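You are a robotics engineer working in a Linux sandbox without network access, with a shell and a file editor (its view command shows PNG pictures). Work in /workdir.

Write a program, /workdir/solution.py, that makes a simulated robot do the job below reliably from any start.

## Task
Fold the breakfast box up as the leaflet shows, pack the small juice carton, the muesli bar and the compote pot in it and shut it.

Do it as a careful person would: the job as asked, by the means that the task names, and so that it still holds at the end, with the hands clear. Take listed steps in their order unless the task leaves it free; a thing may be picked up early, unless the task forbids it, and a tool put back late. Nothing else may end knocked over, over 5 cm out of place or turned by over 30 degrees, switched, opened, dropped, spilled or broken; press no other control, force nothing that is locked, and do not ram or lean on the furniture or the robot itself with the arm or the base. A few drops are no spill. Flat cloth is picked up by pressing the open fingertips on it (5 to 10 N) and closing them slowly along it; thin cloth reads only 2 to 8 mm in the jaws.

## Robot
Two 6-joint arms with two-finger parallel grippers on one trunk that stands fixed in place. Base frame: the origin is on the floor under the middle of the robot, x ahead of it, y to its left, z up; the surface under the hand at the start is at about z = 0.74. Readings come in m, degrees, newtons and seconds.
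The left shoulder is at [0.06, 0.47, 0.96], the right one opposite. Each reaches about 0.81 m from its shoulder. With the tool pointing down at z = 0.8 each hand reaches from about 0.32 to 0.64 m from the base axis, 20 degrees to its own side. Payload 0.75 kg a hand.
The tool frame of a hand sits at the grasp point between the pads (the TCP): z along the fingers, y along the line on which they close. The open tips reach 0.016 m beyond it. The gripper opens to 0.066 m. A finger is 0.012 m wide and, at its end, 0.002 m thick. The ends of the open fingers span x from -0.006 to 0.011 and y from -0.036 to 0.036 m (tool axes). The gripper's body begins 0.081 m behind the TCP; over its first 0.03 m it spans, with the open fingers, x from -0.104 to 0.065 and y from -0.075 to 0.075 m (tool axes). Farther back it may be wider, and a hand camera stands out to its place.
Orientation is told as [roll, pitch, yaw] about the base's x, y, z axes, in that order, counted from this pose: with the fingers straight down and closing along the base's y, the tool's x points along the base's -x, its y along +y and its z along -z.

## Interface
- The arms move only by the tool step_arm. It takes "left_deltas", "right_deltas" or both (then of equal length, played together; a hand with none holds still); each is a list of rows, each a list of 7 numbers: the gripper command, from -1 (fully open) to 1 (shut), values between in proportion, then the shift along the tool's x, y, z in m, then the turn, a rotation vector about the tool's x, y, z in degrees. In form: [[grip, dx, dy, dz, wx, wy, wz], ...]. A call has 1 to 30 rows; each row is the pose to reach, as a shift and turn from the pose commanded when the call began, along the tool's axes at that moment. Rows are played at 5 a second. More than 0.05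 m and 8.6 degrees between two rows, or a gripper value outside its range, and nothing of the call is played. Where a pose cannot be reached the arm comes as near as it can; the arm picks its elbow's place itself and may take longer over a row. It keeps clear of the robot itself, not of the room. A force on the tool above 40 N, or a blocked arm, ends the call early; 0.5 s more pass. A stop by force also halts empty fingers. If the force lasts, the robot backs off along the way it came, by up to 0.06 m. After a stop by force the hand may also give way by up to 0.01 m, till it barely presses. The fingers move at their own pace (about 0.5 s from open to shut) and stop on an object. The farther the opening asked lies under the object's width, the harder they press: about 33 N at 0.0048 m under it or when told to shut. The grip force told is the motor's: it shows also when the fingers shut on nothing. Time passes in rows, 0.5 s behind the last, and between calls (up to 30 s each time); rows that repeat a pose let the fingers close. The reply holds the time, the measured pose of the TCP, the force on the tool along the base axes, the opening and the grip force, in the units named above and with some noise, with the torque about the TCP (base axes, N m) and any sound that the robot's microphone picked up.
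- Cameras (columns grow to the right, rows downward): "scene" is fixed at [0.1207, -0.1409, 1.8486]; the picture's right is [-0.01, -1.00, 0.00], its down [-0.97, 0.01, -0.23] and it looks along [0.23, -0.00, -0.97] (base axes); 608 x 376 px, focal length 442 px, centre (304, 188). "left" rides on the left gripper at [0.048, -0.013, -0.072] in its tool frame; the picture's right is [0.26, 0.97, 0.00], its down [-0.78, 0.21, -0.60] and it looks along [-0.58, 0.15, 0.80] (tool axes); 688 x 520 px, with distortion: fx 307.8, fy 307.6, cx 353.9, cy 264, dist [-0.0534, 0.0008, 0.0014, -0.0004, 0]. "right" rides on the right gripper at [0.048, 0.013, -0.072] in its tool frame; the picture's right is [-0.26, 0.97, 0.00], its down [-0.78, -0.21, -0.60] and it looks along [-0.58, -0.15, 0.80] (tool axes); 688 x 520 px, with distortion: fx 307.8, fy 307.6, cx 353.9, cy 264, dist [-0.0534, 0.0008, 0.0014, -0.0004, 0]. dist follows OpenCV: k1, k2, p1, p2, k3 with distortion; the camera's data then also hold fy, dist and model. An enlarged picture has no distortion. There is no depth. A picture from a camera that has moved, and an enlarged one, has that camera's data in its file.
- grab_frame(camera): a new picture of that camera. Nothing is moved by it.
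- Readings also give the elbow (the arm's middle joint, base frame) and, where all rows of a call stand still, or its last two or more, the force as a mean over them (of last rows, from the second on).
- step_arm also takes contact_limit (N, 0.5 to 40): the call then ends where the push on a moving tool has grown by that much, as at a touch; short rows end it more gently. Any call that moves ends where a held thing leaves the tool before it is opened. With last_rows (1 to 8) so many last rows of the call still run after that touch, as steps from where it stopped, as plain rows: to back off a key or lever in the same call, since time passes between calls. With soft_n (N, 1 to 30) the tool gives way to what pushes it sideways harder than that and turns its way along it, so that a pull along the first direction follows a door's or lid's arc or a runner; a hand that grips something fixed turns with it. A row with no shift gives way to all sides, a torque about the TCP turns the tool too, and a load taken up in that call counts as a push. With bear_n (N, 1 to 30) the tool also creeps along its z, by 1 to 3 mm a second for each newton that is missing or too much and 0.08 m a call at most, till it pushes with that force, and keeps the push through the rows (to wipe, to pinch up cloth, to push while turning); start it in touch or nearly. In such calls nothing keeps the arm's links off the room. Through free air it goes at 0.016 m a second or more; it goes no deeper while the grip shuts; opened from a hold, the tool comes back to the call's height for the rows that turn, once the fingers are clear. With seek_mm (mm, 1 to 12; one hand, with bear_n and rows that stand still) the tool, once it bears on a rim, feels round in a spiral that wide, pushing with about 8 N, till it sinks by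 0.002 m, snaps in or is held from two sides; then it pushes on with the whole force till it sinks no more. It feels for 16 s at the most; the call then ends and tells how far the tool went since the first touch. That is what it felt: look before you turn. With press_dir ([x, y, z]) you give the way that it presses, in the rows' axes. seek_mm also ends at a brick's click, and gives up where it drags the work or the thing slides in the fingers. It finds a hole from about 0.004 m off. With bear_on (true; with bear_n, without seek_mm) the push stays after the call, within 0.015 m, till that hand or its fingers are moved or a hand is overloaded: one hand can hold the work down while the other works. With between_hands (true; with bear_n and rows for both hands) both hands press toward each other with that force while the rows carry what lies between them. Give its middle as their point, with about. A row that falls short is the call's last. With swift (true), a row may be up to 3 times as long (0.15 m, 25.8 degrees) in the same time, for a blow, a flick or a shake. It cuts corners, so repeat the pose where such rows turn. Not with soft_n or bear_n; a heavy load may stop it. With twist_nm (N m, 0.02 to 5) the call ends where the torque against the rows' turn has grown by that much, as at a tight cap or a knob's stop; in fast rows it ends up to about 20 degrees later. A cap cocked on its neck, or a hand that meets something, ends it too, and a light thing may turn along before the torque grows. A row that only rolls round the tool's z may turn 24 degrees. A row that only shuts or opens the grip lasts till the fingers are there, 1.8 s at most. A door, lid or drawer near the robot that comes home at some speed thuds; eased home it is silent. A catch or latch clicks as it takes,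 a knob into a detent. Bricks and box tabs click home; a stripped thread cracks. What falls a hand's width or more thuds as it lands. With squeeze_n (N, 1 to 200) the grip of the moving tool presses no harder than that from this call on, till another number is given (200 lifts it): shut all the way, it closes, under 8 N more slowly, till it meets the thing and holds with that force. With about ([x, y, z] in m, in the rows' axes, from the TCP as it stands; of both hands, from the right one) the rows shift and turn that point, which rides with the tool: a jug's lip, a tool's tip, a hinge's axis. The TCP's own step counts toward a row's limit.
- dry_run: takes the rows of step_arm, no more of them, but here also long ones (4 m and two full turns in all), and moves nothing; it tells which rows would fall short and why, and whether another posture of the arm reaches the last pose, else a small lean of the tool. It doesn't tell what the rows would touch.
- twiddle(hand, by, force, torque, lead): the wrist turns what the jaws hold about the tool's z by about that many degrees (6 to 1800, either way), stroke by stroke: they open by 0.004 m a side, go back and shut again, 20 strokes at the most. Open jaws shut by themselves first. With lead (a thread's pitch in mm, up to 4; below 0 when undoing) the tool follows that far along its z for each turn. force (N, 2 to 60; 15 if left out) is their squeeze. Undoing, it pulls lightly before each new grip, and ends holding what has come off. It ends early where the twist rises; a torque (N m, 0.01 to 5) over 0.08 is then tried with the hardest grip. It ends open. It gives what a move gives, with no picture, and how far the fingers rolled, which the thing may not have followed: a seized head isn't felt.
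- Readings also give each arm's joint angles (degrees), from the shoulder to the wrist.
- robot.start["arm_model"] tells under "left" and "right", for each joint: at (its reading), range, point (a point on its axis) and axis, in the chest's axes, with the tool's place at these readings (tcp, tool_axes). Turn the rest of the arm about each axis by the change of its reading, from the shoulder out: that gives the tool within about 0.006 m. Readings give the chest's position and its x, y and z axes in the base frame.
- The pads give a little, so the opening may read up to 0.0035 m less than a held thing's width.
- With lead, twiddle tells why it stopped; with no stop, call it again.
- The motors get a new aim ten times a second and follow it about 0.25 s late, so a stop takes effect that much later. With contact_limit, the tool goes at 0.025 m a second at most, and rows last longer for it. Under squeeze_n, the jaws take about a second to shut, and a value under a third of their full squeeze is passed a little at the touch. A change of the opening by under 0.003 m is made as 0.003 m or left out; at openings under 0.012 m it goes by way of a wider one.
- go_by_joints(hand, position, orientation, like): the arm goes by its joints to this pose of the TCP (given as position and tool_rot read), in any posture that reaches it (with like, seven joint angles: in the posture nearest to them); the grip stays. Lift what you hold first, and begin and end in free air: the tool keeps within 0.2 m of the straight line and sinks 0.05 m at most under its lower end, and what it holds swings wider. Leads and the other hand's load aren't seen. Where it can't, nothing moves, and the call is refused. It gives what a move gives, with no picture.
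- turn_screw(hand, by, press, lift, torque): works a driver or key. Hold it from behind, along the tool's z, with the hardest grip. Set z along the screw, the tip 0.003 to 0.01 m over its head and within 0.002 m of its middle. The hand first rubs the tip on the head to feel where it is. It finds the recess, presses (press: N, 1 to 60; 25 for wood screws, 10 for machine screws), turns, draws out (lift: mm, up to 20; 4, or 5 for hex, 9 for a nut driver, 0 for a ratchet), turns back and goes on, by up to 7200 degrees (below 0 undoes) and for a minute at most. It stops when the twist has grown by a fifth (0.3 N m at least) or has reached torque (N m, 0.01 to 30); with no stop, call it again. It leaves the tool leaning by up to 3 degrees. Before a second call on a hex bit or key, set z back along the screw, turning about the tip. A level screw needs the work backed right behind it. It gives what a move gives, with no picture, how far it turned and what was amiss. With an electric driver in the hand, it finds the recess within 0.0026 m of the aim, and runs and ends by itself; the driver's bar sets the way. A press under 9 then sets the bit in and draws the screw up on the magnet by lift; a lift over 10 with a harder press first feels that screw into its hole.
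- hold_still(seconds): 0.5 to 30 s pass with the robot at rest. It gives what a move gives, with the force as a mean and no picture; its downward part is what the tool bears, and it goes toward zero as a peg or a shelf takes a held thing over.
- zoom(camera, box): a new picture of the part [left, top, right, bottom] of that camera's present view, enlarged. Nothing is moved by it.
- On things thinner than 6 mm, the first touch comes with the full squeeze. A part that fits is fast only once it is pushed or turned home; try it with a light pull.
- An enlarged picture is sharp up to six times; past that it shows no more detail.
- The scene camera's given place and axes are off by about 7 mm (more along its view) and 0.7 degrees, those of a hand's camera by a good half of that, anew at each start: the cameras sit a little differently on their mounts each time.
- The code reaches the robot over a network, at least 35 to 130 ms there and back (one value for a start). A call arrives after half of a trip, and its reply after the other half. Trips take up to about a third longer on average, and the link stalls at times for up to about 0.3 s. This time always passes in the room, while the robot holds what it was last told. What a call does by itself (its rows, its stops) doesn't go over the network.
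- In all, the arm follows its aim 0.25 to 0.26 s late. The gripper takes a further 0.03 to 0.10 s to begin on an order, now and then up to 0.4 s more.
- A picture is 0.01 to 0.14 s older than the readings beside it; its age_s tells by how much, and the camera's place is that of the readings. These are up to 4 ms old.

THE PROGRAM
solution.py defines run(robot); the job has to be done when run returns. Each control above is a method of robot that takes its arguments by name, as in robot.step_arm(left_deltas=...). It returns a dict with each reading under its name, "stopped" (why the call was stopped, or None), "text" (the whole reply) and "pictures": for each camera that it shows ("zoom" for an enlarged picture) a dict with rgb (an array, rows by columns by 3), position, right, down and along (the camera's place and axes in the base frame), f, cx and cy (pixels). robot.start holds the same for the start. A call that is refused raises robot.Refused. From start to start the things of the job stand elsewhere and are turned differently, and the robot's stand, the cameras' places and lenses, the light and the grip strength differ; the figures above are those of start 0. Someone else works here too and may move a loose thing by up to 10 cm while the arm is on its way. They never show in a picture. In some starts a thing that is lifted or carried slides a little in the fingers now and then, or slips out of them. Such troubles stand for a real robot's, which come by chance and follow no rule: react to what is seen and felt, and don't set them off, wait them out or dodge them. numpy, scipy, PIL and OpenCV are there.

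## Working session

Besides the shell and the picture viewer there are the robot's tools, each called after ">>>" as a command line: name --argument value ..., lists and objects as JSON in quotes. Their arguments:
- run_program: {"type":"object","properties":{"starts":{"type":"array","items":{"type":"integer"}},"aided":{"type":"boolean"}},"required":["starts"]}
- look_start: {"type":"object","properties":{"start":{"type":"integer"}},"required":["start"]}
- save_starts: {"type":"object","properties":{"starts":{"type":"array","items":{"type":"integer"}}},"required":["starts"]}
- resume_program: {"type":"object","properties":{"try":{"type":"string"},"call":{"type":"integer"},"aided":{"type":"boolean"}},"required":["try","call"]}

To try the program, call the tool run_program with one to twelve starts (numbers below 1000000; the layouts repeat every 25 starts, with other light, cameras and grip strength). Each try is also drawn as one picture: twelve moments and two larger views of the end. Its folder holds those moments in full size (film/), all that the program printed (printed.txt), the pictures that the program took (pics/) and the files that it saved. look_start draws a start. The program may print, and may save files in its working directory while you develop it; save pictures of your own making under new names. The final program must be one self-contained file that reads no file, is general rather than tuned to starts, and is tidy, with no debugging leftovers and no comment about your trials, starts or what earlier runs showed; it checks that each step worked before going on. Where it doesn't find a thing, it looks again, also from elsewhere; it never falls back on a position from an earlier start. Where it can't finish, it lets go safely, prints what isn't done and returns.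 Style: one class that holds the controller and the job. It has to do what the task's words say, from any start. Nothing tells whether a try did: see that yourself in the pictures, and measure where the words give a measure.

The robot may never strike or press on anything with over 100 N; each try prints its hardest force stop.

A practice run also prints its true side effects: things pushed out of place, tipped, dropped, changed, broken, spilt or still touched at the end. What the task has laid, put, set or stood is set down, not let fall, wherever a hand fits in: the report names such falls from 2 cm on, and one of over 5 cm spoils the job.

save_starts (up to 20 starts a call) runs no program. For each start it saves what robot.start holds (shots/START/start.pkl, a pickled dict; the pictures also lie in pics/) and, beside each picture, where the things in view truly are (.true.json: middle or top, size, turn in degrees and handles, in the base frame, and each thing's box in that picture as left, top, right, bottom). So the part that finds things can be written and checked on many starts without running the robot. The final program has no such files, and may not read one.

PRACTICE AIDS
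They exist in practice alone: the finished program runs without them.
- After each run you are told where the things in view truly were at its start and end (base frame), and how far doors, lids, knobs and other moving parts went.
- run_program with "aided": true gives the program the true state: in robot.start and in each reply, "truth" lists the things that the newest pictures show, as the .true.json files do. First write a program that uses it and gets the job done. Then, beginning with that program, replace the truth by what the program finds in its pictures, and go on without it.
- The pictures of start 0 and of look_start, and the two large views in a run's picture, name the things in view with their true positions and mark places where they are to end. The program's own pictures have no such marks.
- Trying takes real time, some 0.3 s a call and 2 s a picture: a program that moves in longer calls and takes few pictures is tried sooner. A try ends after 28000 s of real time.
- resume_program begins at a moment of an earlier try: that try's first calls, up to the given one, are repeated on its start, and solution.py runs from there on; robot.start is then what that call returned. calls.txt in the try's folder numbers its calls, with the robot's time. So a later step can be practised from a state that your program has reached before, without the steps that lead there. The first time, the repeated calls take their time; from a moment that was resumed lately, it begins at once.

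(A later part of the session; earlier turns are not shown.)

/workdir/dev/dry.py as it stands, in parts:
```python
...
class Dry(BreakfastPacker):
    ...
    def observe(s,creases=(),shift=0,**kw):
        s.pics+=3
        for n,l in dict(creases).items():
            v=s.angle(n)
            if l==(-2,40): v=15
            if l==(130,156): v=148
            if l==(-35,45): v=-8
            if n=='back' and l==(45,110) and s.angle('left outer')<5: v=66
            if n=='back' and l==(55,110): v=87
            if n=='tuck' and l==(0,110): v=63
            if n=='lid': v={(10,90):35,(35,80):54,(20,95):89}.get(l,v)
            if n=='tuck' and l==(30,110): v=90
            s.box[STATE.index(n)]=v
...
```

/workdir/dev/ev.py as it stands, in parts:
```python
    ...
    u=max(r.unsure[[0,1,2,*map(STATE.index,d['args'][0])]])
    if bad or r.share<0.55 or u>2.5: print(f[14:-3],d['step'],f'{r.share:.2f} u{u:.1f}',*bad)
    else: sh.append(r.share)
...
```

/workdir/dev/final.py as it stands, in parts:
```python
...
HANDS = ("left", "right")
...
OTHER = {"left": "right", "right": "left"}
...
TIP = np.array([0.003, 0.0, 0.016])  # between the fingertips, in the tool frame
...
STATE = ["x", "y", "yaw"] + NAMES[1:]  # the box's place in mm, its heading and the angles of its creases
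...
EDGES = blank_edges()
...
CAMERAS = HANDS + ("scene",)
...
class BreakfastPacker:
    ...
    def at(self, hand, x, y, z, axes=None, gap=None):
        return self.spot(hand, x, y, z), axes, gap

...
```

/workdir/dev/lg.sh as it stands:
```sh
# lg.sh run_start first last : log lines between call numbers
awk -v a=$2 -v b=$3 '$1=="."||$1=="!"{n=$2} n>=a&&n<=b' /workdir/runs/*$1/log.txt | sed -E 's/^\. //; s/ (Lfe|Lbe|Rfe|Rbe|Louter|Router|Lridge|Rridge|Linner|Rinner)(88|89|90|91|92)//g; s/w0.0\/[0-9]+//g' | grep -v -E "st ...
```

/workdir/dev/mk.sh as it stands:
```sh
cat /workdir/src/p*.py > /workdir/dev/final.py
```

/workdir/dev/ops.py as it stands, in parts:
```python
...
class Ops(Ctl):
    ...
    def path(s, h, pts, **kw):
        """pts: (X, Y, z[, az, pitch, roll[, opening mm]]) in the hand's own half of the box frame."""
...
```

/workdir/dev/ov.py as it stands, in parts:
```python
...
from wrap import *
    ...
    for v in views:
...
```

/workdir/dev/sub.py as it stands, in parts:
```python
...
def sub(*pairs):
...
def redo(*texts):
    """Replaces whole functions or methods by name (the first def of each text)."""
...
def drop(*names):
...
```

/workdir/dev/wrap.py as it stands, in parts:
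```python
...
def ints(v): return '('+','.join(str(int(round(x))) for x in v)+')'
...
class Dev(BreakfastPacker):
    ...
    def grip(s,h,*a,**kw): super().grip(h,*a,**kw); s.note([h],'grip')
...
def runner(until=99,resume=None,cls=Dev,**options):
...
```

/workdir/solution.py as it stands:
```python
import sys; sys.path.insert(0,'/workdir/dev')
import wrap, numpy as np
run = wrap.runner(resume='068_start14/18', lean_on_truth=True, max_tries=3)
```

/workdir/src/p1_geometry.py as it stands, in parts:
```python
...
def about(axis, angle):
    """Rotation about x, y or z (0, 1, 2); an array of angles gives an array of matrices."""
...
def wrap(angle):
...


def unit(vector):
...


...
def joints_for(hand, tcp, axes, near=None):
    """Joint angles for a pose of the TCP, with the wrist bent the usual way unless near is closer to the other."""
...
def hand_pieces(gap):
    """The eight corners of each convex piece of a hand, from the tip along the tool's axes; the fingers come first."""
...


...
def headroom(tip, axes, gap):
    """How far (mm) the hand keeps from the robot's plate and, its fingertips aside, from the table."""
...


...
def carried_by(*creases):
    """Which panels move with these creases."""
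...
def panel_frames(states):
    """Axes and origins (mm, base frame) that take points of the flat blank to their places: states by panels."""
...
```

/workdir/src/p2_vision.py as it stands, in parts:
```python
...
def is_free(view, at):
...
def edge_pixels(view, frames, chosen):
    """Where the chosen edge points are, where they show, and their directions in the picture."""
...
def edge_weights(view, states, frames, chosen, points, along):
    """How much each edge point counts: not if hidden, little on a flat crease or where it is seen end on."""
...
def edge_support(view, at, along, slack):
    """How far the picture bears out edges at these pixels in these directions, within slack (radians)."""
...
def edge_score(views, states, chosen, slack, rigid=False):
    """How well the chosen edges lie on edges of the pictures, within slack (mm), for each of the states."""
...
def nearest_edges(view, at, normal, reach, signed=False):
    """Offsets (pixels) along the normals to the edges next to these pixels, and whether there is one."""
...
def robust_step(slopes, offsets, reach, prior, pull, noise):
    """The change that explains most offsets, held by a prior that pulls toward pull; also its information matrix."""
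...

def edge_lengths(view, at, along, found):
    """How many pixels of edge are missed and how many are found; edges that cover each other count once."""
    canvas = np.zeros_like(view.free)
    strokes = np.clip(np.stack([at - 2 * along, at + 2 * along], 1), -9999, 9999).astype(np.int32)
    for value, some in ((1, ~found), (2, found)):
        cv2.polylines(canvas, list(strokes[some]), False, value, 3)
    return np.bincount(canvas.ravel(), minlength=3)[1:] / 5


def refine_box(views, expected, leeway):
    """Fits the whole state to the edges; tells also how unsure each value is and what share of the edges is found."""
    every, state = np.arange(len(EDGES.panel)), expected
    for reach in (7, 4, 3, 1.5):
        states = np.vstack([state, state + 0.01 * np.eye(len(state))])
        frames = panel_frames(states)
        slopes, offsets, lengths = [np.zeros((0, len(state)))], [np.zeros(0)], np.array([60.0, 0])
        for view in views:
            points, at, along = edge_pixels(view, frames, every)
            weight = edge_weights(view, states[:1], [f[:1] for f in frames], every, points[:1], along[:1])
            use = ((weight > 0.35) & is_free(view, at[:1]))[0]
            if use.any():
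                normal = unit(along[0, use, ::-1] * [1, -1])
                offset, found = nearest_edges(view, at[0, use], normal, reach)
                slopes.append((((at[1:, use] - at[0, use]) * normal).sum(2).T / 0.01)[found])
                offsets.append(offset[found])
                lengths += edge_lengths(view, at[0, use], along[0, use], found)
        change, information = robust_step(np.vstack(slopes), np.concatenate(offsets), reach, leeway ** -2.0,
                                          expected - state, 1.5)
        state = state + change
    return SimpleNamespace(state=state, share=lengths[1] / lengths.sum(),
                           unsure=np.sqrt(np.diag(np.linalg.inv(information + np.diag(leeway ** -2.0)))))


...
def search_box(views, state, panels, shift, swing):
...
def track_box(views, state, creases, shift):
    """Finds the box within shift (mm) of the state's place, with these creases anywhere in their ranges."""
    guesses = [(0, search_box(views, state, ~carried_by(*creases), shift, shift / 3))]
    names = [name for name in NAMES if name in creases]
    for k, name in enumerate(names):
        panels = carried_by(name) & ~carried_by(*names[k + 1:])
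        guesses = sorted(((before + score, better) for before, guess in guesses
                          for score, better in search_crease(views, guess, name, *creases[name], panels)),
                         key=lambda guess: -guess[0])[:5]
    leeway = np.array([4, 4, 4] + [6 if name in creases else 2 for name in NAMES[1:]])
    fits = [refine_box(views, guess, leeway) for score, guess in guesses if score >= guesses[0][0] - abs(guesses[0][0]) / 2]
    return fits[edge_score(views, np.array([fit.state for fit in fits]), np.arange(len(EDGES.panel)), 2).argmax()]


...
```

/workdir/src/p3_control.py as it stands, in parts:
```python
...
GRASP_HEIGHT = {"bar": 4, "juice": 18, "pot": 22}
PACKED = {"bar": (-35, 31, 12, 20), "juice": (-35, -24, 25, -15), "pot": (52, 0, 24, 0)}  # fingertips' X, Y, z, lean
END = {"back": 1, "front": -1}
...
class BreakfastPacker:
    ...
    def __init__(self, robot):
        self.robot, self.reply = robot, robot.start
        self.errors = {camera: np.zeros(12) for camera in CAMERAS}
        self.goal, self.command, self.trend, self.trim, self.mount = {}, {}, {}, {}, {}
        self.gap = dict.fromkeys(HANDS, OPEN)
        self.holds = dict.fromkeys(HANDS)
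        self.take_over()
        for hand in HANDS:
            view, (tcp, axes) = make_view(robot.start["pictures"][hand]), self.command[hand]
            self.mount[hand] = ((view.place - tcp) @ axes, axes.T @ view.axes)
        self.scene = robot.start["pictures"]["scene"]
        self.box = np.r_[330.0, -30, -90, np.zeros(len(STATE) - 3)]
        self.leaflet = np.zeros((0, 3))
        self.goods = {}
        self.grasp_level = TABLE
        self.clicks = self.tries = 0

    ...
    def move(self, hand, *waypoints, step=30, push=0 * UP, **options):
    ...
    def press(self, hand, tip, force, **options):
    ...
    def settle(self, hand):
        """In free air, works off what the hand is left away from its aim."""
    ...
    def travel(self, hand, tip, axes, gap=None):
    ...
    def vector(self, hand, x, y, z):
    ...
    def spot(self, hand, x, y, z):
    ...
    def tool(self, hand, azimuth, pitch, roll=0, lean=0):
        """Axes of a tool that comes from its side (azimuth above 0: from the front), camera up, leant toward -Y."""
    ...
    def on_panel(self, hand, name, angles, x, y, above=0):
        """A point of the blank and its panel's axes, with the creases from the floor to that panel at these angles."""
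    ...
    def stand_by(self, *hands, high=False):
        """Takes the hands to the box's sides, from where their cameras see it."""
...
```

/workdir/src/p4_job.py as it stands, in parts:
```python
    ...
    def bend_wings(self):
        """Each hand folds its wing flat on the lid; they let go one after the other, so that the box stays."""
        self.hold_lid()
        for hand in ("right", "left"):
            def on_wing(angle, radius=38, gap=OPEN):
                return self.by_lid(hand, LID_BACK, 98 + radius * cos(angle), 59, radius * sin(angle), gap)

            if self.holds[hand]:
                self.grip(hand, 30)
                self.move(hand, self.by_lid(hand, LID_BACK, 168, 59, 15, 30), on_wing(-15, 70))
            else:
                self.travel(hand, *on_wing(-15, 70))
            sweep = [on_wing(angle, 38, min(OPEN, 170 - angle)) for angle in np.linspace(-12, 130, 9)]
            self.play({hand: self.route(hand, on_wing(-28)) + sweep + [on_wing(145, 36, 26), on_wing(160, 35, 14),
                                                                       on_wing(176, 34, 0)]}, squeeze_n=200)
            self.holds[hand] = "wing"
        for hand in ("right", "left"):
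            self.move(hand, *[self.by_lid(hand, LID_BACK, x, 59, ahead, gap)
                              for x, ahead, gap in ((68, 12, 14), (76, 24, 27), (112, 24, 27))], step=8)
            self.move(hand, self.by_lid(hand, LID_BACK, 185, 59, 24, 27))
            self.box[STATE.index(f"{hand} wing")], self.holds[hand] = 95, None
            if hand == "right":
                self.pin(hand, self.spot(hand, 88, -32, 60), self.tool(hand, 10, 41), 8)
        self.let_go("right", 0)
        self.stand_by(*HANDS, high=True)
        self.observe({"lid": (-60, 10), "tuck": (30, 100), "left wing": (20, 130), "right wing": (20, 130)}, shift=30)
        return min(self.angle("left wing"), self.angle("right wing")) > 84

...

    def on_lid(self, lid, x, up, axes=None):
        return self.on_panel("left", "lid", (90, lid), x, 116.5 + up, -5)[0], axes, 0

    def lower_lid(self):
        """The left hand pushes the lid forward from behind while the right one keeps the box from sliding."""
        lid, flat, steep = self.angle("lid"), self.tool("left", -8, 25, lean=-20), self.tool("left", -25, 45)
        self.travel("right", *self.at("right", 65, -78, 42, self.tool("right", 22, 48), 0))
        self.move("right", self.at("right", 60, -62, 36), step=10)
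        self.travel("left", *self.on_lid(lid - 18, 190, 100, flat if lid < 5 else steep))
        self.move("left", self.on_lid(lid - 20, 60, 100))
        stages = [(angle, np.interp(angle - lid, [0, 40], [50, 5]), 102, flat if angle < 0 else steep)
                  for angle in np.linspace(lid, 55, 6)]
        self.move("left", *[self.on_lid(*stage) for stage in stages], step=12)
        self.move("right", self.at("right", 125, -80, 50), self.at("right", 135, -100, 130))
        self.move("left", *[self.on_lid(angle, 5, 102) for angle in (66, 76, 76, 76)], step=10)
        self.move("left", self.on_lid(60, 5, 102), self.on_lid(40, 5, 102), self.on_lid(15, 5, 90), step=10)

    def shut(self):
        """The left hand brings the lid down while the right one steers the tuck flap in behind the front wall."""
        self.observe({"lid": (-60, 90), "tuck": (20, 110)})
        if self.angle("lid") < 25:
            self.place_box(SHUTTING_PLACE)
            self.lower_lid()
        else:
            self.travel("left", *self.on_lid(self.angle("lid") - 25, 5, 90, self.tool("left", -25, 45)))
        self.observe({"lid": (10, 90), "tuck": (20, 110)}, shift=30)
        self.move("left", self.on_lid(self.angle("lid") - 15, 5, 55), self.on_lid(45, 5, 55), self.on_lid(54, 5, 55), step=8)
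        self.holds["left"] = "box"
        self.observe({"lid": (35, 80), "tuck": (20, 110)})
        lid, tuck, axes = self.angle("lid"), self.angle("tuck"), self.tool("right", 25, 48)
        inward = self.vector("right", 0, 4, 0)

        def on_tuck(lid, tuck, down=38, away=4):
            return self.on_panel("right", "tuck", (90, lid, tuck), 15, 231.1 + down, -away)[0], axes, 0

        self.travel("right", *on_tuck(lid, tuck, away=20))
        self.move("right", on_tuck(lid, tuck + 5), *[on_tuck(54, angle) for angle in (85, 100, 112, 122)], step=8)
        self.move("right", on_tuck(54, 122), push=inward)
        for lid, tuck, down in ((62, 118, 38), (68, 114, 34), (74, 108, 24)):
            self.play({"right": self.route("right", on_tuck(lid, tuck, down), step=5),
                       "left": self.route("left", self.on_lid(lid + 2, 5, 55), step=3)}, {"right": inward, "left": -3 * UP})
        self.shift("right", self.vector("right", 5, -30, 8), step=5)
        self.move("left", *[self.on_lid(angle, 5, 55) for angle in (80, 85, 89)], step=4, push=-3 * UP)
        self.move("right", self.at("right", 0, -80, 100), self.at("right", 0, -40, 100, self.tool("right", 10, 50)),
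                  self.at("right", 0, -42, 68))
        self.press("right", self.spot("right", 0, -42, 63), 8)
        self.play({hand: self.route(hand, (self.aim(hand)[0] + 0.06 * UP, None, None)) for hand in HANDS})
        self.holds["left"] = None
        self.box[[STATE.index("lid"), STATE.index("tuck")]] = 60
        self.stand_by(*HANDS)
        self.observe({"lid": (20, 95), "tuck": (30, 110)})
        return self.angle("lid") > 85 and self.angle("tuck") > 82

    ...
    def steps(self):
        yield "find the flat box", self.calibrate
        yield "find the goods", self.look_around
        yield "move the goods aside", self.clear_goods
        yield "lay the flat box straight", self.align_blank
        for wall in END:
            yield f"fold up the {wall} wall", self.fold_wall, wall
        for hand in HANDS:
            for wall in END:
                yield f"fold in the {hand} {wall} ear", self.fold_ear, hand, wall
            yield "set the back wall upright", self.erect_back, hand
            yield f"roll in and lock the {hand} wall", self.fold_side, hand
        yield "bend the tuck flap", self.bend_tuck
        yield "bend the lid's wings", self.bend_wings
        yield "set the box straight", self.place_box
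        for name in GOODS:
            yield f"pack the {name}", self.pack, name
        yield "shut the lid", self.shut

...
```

```bash
cd /workdir; cat runs/063_start14/solution.py | cut -c1-260; cut -c1-200 runs/063_start14/printed.txt | head -50
```

```text
import sys; sys.path.insert(0,'/workdir/dev')
from ops import *
def run(robot):
    t0=time.time(); s=Ops(robot); s.load('059*/I'); h,g='right','left'; s.only=('back','lid','tuck','wing'); s.said=[]
    s.go(h,(150,-58,110,0,62,0,30),(20,-58.5,80),(5,-58.5,44)); s.move(h,s.P(h,5,-58.5,44),g=1,hold=3,squeeze_n=200)
    s.C=s.C+[0.045,0,0]; s.go(h,(5,-58.5,44),step=0.008); s.let_go(h,0.02); s.go(h,(170,-60,110)); s.locate()
    s.shut(h,g); s.only=(); s.see(); print(s.A()); print(time.time()-t0)
box [  0.372   -0.0042 -87.8859] tilt 0 Lwing 102 Rwing 101 back 89 lid -33 tuck 63
focus Rfear Lwing front Rin Rout Rtop lid tuck back Ltop Lin
CLOSE {'l.rail|tuck': 0} [-58. 136. 120.]
off [0 0 1] 0 0 | 25 l[ -5  20 144]F[12 14 -4] r[ 61 -68  28]F[ 6 -5  3] Lwing 102 Rwing 101 back 91 lid 24 tuck 63
off [0 0 1] 0 0 | 45 l[ -5  12 121]F[3 4 7] r[ 61 -69  28]F[ 5 -5  3] Lwing 102 Rwing 101 back 91 lid 38 tuck 62
off [ -3 -18   1] 13 0 | 54 l[-5 16 93]F[-9 -9  5] r[ 61 -69  28]F[ 5 -5  4] Lwing 102 Rwing 101 back 91 lid 38 tuck 53
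box [  0.3541  -0.0022 -75.4244] tilt 0 Lwing 102 Rwing 101 back 91 lid 38 tuck 53
focus lid tuck back Lwing Rwing Ltop front Rtop Lin Lout Rout
off [0 0 1] 0 0 | 122 l[ 5 36 92]F[-7 -5  4] r[ 13 -49  82]F[ 6 -8  5] Lwing 102 Rwing 101 back 91 lid 37 tuck 105
off [0 0 1] 0 0 | 122+ l[ 5 36 92]F[-7 -3  4] r[ 14 -46  83]F[ 2 -5  4] Lwing 102 Rwing 101 back 91 lid 36 tuck 108
off [-6 -9  1] 8 0 | 62 l[-7 25 88]F[11 11  2] r[ 15 -50  70]F[-2 -2  2] Lwing 102 Rwing 101 back 91 lid 41 tuck 114
off [ -6 -10   1] 8 0 | 68 l[-7 22 87]F[ 3  7 10] r[ 16 -53  62]F[-1 -2  2] Lwing 102 Rwing 101 back 91 lid 45 tuck 114
off [ -6 -10   1] 8 0 | 74 l[-7 19 82]F[ 2  7 15] r[ 18 -57  59]F[-6  6 -8] Lwing 102 Rwing 101 back 91 lid 55 tuck 114
off [ -7 -19   1] 7 0 | let l[-7  6 72]F[3 4 6] r[ 22 -92  63]F[-7  7 -6] Lwing 102 Rwing 101 back 91 lid 75 tuck 100
off [ -7 -19   1] 7 0 | 89 l[-5  1 64]F[-1  0 12] r[ 23 -92  63]F[-7  7 -6] Lwing 102 Rwing 101 back 91 lid 89 tuck 91
off [ -7 -19   1] 7 0 | press l[-4 -1 63]F[0 1 9] r[ -2 -47  60]F[ 8 -8 21] Lwing 102 Rwing 101 back 91 lid 91 tuck 88
off [ -7 -19   1] 7 0 | free l[ -5   0 120]F[ 5  3 -6] r[  1 -47 116]F[ 0  0 -6] Lwing 102 Rwing 101 back 91 lid 88 tuck 91
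Lbear 90 Lfear 90 Lin 90 Lout 90 Ltop 90 Lwing 102 Rbear 90 Rfear 90 Rin 84 Rout 90 Rtop 95 Rwing 101 back 91 front 89 lid 88 tuck 91
191.0813353061676
```

```bash
cd /workdir/dev; python - <<'E'
from sub import *
sub('''PACKED = {"bar": (-35, 31, 12, 20), "juice": (-35, -24, 25, -15), "pot": (52, 0, 24, 0)}''','''PACKED = {"bar": (-32, 31, 12, 20), "juice": (-31, -24, 25, -15), "pot": (54, 6, 24, 0)}''',
'''                                                                       on_wing(176, 34, 0)]}, squeeze_n=200)
''','''                                                                       on_wing(176, 34, 0)]}, squeeze_n=200)
            self.grip(hand, 12)
''')
redo('''
    def lower_lid(self):
        """The left hand pushes the lid forward from behind, so far that it stays half shut."""
        lid, flat, steep = self.angle("lid"), self.tool("left", -8, 25, lean=-20), self.tool("left", -25, 45)
        self.travel("left", *self.on_lid(lid - 18, 190, 100, flat if lid < 5 else steep))
        self.move("left", self.on_lid(lid - 20, 60, 100))
        stages = [(angle, np.interp(angle - lid, [0, 40], [50, 5]), 102, flat if angle < 0 else steep)
                  for angle in np.linspace(lid, 55, 6)]
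        self.move("left", *[self.on_lid(*stage) for stage in stages[:3]], step=12)
        self.move("left", *[self.on_lid(*stage) for stage in stages[3:]], step=12)
        self.move("left", *[self.on_lid(angle, 5, 102) for angle in (66, 76, 76, 76)], step=10)
        self.move("left", self.on_lid(60, 5, 102), self.on_lid(40, 5, 102), self.on_lid(15, 5, 90), step=10)
''')
sub('self.tool("right", 25, 48)','self.tool("right", 44, 50)','self.vector("right", 5, -30, 8)','self.vector("right", 15, -18, 22)',
'''        self.observe({"lid": (-60, 90), "tuck": (20, 110)})
''','''        self.stand_by(*HANDS, high=True)
        self.observe({"lid": (-60, 90), "tuck": (20, 110)})
''','''            self.lower_lid()
''','''            self.stand_by("right", high=True)
            self.lower_lid()
''')
E
cd ..; python dev/dry.py "[14]" 99 0.58 | tail -7; cat > solution.py <<'E'
import sys; sys.path.insert(0,'/workdir/dev')
import wrap, numpy as np
run = wrap.runner(resume='068_start14/15', lean_on_truth=True, max_tries=1)
E
```

```text
  bend_tuck True 49s {'lbox': 4}
  bend_wings True 33s {'rbox': 6, 'lbox': 3}
  place_box True 0s {}
  pack bar True 32s {}
  pack juice True 30s {}
  pack pot True 28s {}
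  shut the lid the right hand would meet the table or the robotTraceback (most recent call last):
  File "/workdir/dev/dry.py", line 62, in <module>
    for st in list(s.steps())[:upto]: s.attempt(*st[1:])
                                      ~~~~~~~~~^^^^^^^^^
  File "/workdir/dev/dry.py", line 54, in attempt
    s.near={}; s.tries=0; r=s.rows; ok=step(*a)
                                       ~~~~^^^^
  File "/workdir/dev/final.py", line 1601, in shut
    self.shift("right", self.vector("right", 15, -18, 22), step=5)
    ~~~~~~~~~~^^^^^^^^^^^^^^^^^^^^^^^^^^^^^^^^^^^^^^^^^^^^^^^^^^^^
  File "/workdir/dev/final.py", line 804, in shift
    self.move(hand, (self.pose(hand)[0] + by / 1000, None, None), **options)
    ~~~~~~~~~^^^^^^^^^^^^^^^^^^^^^^^^^^^^^^^^^^^^^^^^^^^^^^^^^^^^^^^^^^^^^^^
  File "/workdir/dev/final.py", line 801, in move
    self.play({hand: self.route(hand, *waypoints, step=step)}, {hand: push}, **options)
    ~~~~~~~~~^^^^^^^^^^^^^^^^^^^^^^^^^^^^^^^^^^^^^^^^^^^^^^^^^^^^^^^^^^^^^^^^^^^^^^^^^^
  File "/workdir/dev/dry.py", line 46, in play
    b=min(s.solve(h,*r)[4] for r in rows)
  File "/workdir/dev/dry.py", line 46, in <genexpr>
    b=min(s.solve(h,*r)[4] for r in rows)
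          ~~~~~~~^^^^^^
  File "/workdir/dev/final.py", line 729, in solve
    raise RuntimeError(f"the {hand} hand would meet the table or the robot")
RuntimeError: the right hand would meet the table or the robot
```

```bash
cd /workdir/dev; cat > pq.py <<'E'
from wrap import *
class P(BreakfastPacker):
    def __init__(s,box): s.box=np.r_[box,np.zeros(len(STATE)-3)].astype(float); s.errors={c:np.zeros(12) for c in CAMERAS}
    def q(s,h,tip,axes,gap=0):
        try: return ints(joints_for(h,tip-axes@TIP,axes)),round(headroom(tip,axes,gap or 0))
        except RuntimeError as e: return 'reach'
E
python - <<'E'
from pq import *
s=P((360,-15,-90))
for t in ((25,48,0,0),(57,60,0,0),(0,62,90,14),(0,62,70,16),(0,60,60,18),(0,66,45,20),(0,66,0,24),(0,70,30,22)):
    ax=s.tool('right',*t); B=about(2,s.box[2]); H=hand_pieces(0)[:6].reshape(-1,3)@ax.T@B*1000
    print(t,[s.q('right',s.spot('right',15,y,z),ax) for y,z in ((-45,88),(-55,66),(-75,85))],'Ymax',[round(H[(H[:,2]>a)&(H[:,2]<b),1].max(),1) for a,b in((-9,5),(5,25),(25,45))])
E
```

```text
(25, 48, 0, 0) [('(58,22,118,107,5,67)', 38), ('(59,25,119,146,7,30)', 27), ('(62,21,121,152,4,25)', 18)] Ymax [2.6, 5.7, 8.8]
(57, 60, 0, 0) [('(67,25,104,-35,29,-119)', 18), ('(68,28,106,-40,27,-112)', -4), ('(71,24,107,-38,30,-112)', 15)] Ymax [4.5, 3.5, 2.5]
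(0, 62, 90, 14) [('(59,23,109,12,18,-135)', 35), ('(60,25,111,12,13,-135)', 13), ('(63,21,112,6,15,-126)', 32)] Ymax [5.5, 5.4, 5.4]
(0, 62, 70, 16) [('(59,23,110,6,16,-150)', 32), ('(61,25,112,5,11,-148)', 11), ('(63,21,113,-2,13,-139)', 15)] Ymax [5.2, 7.0, 10.1]
(0, 60, 60, 18) [('(59,22,112,7,11,-162)', 19), ('(61,25,114,5,7,-159)', 8), ('(63,21,116,-6,9,-146)', 15)] Ymax [4.7, 7.0, 9.3]
(0, 66, 45, 20) [('(62,23,109,-16,18,-154)', 29), ('(63,25,110,-22,15,-146)', 19), ('(66,22,112,-24,17,-142)', 14)] Ymax [3.9, 6.1, 8.2]
(0, 66, 0, 24) [('(63,23,110,-32,17,176)', 38), ('(65,25,112,-42,14,-172)', 22), ('(67,22,113,-40,17,-172)', 20)] Ymax [1.9, 4.0, 7.2]
(0, 70, 30, 22) [('(64,24,106,-25,23,-160)', 42), ('(65,26,108,-30,20,-153)', 22), ('(68,23,110,-30,23,-151)', 16)] Ymax [2.8, 4.5, 6.1]
```

```bash
cd /workdir/dev; python - <<'E'
from sub import *
sub('self.tool("right", 44, 50)','self.tool("right", 0, 68, 90, lean=14)','down=38, away=4)','down=38, away=6)','self.vector("right", 15, -18, 22)','self.vector("right", 5, -16, 20)',
'''        self.move("right", self.at("right", 0, -80, 100), self.at("right", 0, -40, 100, self.tool("right", 10, 50)),
                  self.at("right", 0, -42, 68))
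''','''        self.move("right", self.at("right", 15, -70, 100), self.at("right", 15, -42, 100), self.at("right", 15, -42, 68))
''','self.press("right", self.spot("right", 0, -42, 63), 8)','self.press("right", self.spot("right", 15, -42, 61), 6)')
E
cd ..; python dev/dry.py "[14]" 99 0.58 | tail -2
```

```text
  shut True 53s {'lbox': -4, 'rbox': 6}
14 sim 681s pics 124 cpu 9
```

>>> resume_program --try "068_start14" --call 494 --aided true

```text
start 14: the program ran to its end; ended at 772 s after 23 calls; force stops 0; side effects: none; picture: runs/070_start14/film.png
truly, at the start (base frame, m): breakfast box middle [0.292, 0.058, 0.741], turned -88.0 degrees; small juice carton middle [0.486, -0.257, 0.756], turned 114.0 degrees; breakfast box inside top [0.296, 0.058, 0.742], turned -88.0 degrees; muesli bar middle [0.459, 0.269, 0.749], turned 77.0 degrees; compote pot middle [0.666, -0.156, 0.757], turned 39.0 degrees; breakfast box right outer wall middle [0.297, -0.077, 0.741], turned to 0.0 degrees (shut 90.0, open 0.0); breakfast box right wall top middle [0.298, -0.108, 0.741], turned to 0.0 degrees (shut 90.0, open 0.0); breakfast box left outer wall middle [0.288, 0.193, 0.741], turned to 0.0 degrees (shut 90.0, open 0.0); breakfast box right inner wall middle [0.299, -0.139, 0.741], turned to 0.0 degrees (shut 90.0, open 0.0); breakfast box right front ear middle [0.211, -0.074, 0.741], turned to -0.0 degrees (shut 90.0, open 0.0); breakfast box left back ear middle [0.374, 0.19, 0.741], turned to 0.0 degrees (shut 90.0, open 0.0); breakfast box left wall top middle [0.287, 0.224, 0.741], turned to 0.0 degrees (shut 90.0, open 0.0); breakfast box left inner wall middle [0.286, 0.255, 0.741], turned to 0.0 degrees (shut 90.0, open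 0.0); breakfast box right back ear middle [0.383, -0.069, 0.741], turned to 0.0 degrees (shut 90.0, open 0.0); breakfast box left front ear middle [0.202, 0.184, 0.741], turned to -0.0 degrees (shut 90.0, open 0.0); breakfast box back wall middle [0.38, 0.061, 0.741], turned to -0.0 degrees (shut 90.0, open 0.0)
truly, at the end (base frame, m): breakfast box middle [0.329, -0.029, 0.741], turned -74.0 degrees; small juice carton middle [0.325, -0.48, 0.756], turned 0.0 degrees; breakfast box inside top [0.333, -0.028, 0.742], turned -74.0 degrees; muesli bar middle [0.329, 0.422, 0.749], turned 0.0 degrees; compote pot middle [0.45, -0.485, 0.757], turned 12.0 degrees; breakfast box left lid wing middle [0.382, 0.111, 0.849], turned to 1.4 degrees (shut 90.0, open 0.0); breakfast box right wall top middle [0.358, -0.129, 0.799], turned to 88.1 degrees (shut 90.0, open 0.0); breakfast box right lid wing middle [0.425, -0.1, 0.861], turned to 97.2 degrees (shut 90.0, open 0.0); breakfast box right outer wall middle [0.359, -0.131, 0.77], turned to 89.6 degrees (shut 90.0, open 0.0); breakfast box right inner wall middle [0.357, -0.126, 0.771], turned to 92.1 degrees (shut 90.0, open 0.0); breakfast box left wall top middle [0.3, 0.071, 0.799], turned to 88.2 degrees (shut 90.0, open 0.0); breakfast box left back ear middle [0.331, 0.08, 0.768], turned to 89.5 degrees (shut 90.0, open 0.0); breakfast box left outer wall middle [0.3, 0.073, 0.77], turned to 89.6 degrees (shut 90.0, open 0.0); breakfast box left inner wall middle [0.301, 0.068, 0.771], turned to 91.8 degrees (shut 90.0, open 0.0); breakfast box tuck flap middle [0.432, 0.001, 0.918], turned to 64.1 degrees (shut 90.0, open 0.0); breakfast box lid middle [0.415, -0.004, 0.847], turned to -33.0 degrees (shut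 90.0, open 0.0)
truly, parts that move: breakfast box right outer wall turns from 90 (shut) to 0 (open) degrees: 0 at the start, 0 to 90.9 on the way, 89.6 at the end; breakfast box right wall top turns from 90 (shut) to 0 (open) degrees: 0 at the start, 0 to 102.8 on the way, 88.1 at the end; breakfast box left outer wall turns from 90 (shut) to 0 (open) degrees: 0 at the start, 0 to 89.6 on the way, 89.6 at the end; breakfast box right inner wall turns from 90 (shut) to 0 (open) degrees: 0 at the start, 0 to 104.2 on the way, 92.1 at the end; breakfast box right front ear turns from 90 (shut) to 0 (open) degrees: -0 at the start, -0 to 106.4 on the way, 89.5 at the end; breakfast box left back ear turns from 90 (shut) to 0 (open) degrees: 0 at the start, 0 to 89.5 on the way, 89.5 at the end; breakfast box left wall top turns from 90 (shut) to 0 (open) degrees: 0 at the start, 0 to 88.3 on the way, 88.2 at the end; breakfast box left inner wall turns from 90 (shut) to 0 (open) degrees: 0 at the start, 0 to 92 on the way, 91.8 at the end
END bend_wings
```

```bash
cd /workdir; sh dev/lg.sh 070_start14 0 650
```

```text
#15 bend_wings  try 0 call 494 t 736
495 bend_wings:11 R(166,132,80)e(0,-2,1)F(2,-11,5)w66/0
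496 bend_wings:13 R(72,95,107)e(8,6,-2)F(8,-9,4)w4/33 x357 y-14 Rwing172
497 bend_wings:15grip R(70,93,108)e(6,4,-2)F(4,-5,4)w12/1 Rwing159
498 bend_wings:8grip L(-74,90,97)e(-2,2,1)F(3,11,-6)w30/0 x359 lid-33
499 bend_wings:9 L(-166,133,79)e(0,-1,0)F(-3,-12,4)w66/0 y-12
500 bend_wings:13 L(-65,90,108)e(-1,0,-1)F(-6,-12,3) x334 y-40 yaw-76 Rwing169
501 bend_wings:15grip L(-65,90,108)e(-1,1,-1)F(-5,-8,5)w12/0
502 bend_wings:18 R(112,82,112)e(0,0,-2)F(-5,9,-8)w27/0 x331 y-26 yaw-74 Rwing97
503 bend_wings:20 R(185,84,113)e(0,1,-1)F(-2,10,-7)w27/0
504 pin:2 R(88,-31,101)e(0,1,1)F(4,-2,2)
505 pin:3 R(89,-33,64)e(1,-1,-2)F(4,-3,5)
506 settle:9 R(89,-33,64)e(1,-1,-2)F(4,-5,4)
507 settle:9 R(88,-31,66)e(0,1,0)F(-1,3,-8)
508 pin:5 R(90,-33,55)e(2,-1,-5)F(4,-3,11)
509 bend_wings:18 L(-112,83,111)e(0,0,-3)F(6,13,-8)w27/0
510 bend_wings:20 L(-185,84,112)e(0,1,-2)F(3,12,-8)w27/0
511 let_go:1 R(89,-32,55)e(-1,0,1)F(-1,0,5)
512 let_go:2grip R(89,-32,55)e(-1,1,1)F(-2,0,4)
513 let_go:4 R(129,-37,92)e(-1,2,1)F(-6,5,-7) x329 y-29
O 39 (330,-28,-74) front92 back89 lid-33 tuck64 Rwing97 share 0.77 u1.0 err (-7,-1,-4) BAD x-7 yaw-4 tuck-11 Lwing+19 Rwing-35 ?lid
END 16 bend_wings  (329,-29,-74) front92 back89 lid-33 tuck64 Rwing97 t 772 real 83
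```

```bash
cd /workdir/dev; python - <<'E'
from sub import *
sub('''            self.grip(hand, 12)
''','','''    guesses = [(0, search_box(views, state, ~carried_by(*creases), shift, shift / 3))]
''','''    for reach in (shift, 12):
        state = search_box(views, state, ~carried_by(*creases), reach, min(0.6 * reach, 40))
    guesses = [(0, state)]
''','''    def on_lid(''','''    def square_wing(self, side):
        """The other hand presses the wing outward to a right angle, so that it will pass beside the goods."""
        hand, wing = OTHER[side], f"{side} wing"
        if self.tries:
            self.stand_by(*HANDS, high=True)
            self.observe({"lid": (-60, 10), wing: (60, 120)})
        if self.angle(wing) > 97:
            def on_wing(angle):
                tip = self.on_panel(side, wing, (90, self.angle("lid"), angle), 138, 186, 4)[0]
                return tip, self.tool(hand, 45, 45), 0

            self.travel(hand, *on_wing(150))
            self.move(hand, on_wing(120))
            self.settle(hand)
            self.move(hand, on_wing(92 - 2 * self.tries), step=4)
            self.move(hand, on_wing(120), on_wing(150), step=10)
            self.stand_by(*HANDS, high=True)
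            self.observe({"lid": (-60, 10), wing: (60, 120)})
        return self.angle(wing) < 99 + 2 * self.tries

    def on_lid(''','''        yield "shut the lid"''','''        for hand in HANDS:
            yield f"square the {hand} wing", self.square_wing, hand
        yield "shut the lid"''')
s=open('dry.py').read().replace("            if n=='lid':","            if 'wing' in n: v=103 if l==(20,130) else 93\n            if n=='lid':"); open('dry.py','w').write(s)
E
python ev.py '069*/obs*' '070*/obs*'; cd ..; python dev/dry.py "[14]" 99 0.58 | tail -4
```

```text
069_start14/obs054 shut  0.88 u0.4 tuck+52
069_start14/obs056 shut  0.74 u6.0 x-6 y-6 yaw-9 lid+48 tuck+24
069_start14/obs064 shut  0.87 u0.5 lid+33 tuck+20
070_start14/obs039 bend_wings  0.90 u1.3 Lwing+55
16 obs 1.6s each; good shares [0.88 0.89 0.93]
  square_wing left True 28s {}
  square_wing right True 28s {}
  shut True 53s {'lbox': -4, 'rbox': 6}
14 sim 734s pics 130 cpu 12
```

```bash
cd /workdir/dev; python - <<'E'
from sub import *
drop('edge_lengths')
redo('''
def refine_box(views, expected, leeway):
    """Fits the whole state to the edges; tells also how unsure each value is and how well the pictures bear it out."""
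    state = expected
    for reach in (7, 4, 2.5):
        states = np.vstack([state, state + 0.01 * np.eye(len(state))])
        frames = panel_frames(states)
        slopes, offsets = [np.zeros((0, len(state)))], [np.zeros(0)]
        for view in views:
            at, along, _ = shown_edges(view, states, frames)
            if along.size:
                normal = unit(along[:, ::-1] * [1, -1])
                offset, found = nearest_edges(view, at[0], normal, reach)
                slopes.append((((at[1:] - at[0]) * normal).sum(2).T / 0.01)[found])
                offsets.append(offset[found])
        change, information = robust_step(np.vstack(slopes), np.concatenate(offsets), reach, leeway ** -2.0,
                                          expected - state, 1.5)
        state = state + change
    shown, found = np.sum([edge_tally(view, state) for view in views], 0)
    return SimpleNamespace(state=state, share=found / (shown + 10), merit=found - 0.3 * shown,
                           unsure=np.sqrt(np.diag(np.linalg.inv(information + np.diag(leeway ** -2.0)))))
''')
sub('''def refine_box(''','''def shown_edges(view, states, frames):
    """Of the edge points that show in the first state: their pixels in each state, their directions and weights."""
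    every = np.arange(len(EDGES.panel))
    points, at, along = edge_pixels(view, frames, every)
    weight = edge_weights(view, states[:1], [part[:1] for part in frames], every, points[:1], along[:1])[0]
    shown = (weight > 0.35) & is_free(view, at[:1])[0]
    return at[:, shown], along[0, shown], weight[shown]


def edge_tally(view, state):
    """How much edge should show in this picture, and how much of it does. Edges that cover each other count once."""
    frames = panel_frames(state)
    (at,), along, weight = shown_edges(view, state[None], frames)
    heading, apart = unit(along), at[:, None] - at
    covering = ((np.abs((apart * heading[:, ::-1] * [1, -1]).sum(2)) < 3.5) & (np.abs(heading @ heading.T) > 0.94)
                & (np.abs((apart * heading).sum(2)) <= 2.5 * np.linalg.norm(along, axis=1)))
    weight = weight / covering.sum(1)
    return weight.sum(), weight @ edge_support(view, at, along, 2 / np.linalg.norm(frames[1][0, 0] - view.place * 1000))


def refine_box(''','''    fits = [refine_box(views, guess, leeway) for score, guess in guesses if score >= guesses[0][0] - abs(guesses[0][0]) / 2]
    return fits[edge_score(views, np.array([fit.state for fit in fits]), np.arange(len(EDGES.panel)), 2).argmax()]
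''','''    return max((refine_box(views, guess, leeway) for _, guess in guesses), key=lambda fit: fit.merit)
''','''key=lambda guess: -guess[0])[:5]''','''key=lambda guess: -guess[0])[:9]''',
'"left wing": (20, 130), "right wing": (20, 130)','"left wing": (0, 130), "right wing": (0, 130)')
s=open('dry.py').read().replace("l==(20,130)","l==(0,130)"); open('dry.py','w').write(s)
E
sed -i 's/r.share<0.55/r.share<0.4/; s/^SKIP=.*/SKIP=[]/' ev.py; python ev.py '06[5-9]*/obs*' '070*/obs*'
```

```text
065_start14/obs016 fold_wall back 0.50 u2.0 x+4
065_start14/obs021 fold_wall front 0.48 u1.7 Rfe-13
065_start14/obs024 fold_ear left back 0.09 u1.6 x+29 y+66 yaw+3 back+12 Lbe+90
065_start14/obs026 fold_ear left back 0.25 u1.6 x-17 y+57 Lbe+88
065_start17/obs023 fold_wall back 0.49 u4.4
065_start17/obs024 fold_wall back 0.38 u1.1 Rbe-9
065_start17/obs026 fold_wall front 0.27 u0.9 back+59
065_start17/obs030 fold_ear left back 0.25 u0.9 y+64 Lbe+14
065_start17/obs032 fold_ear left back 0.26 u1.5 x-17 y+58
067_start14/obs030 fold_ear right back 0.37 u1.3 x+4
067_start14/obs032 fold_side right 0.48 u3.9
067_start14/obs034 fold_side right 0.47 u4.1
068_start14/obs033 fold_side right 0.47 u4.1 Rridge-32
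068_start14/obs037 bend_tuck  0.40 u1.1
069_start14/obs056 shut  0.13 u0.7 x-7 y-6 yaw-10 lid+48 tuck+11
069_start14/obs062 shut  0.39 u0.5
069_start14/obs063 shut  0.37 u0.5
070_start14/obs039 bend_wings  0.43 u1.1 Lwing+124
71 obs 1.7s each; good shares [0.41 0.42 0.48]
```

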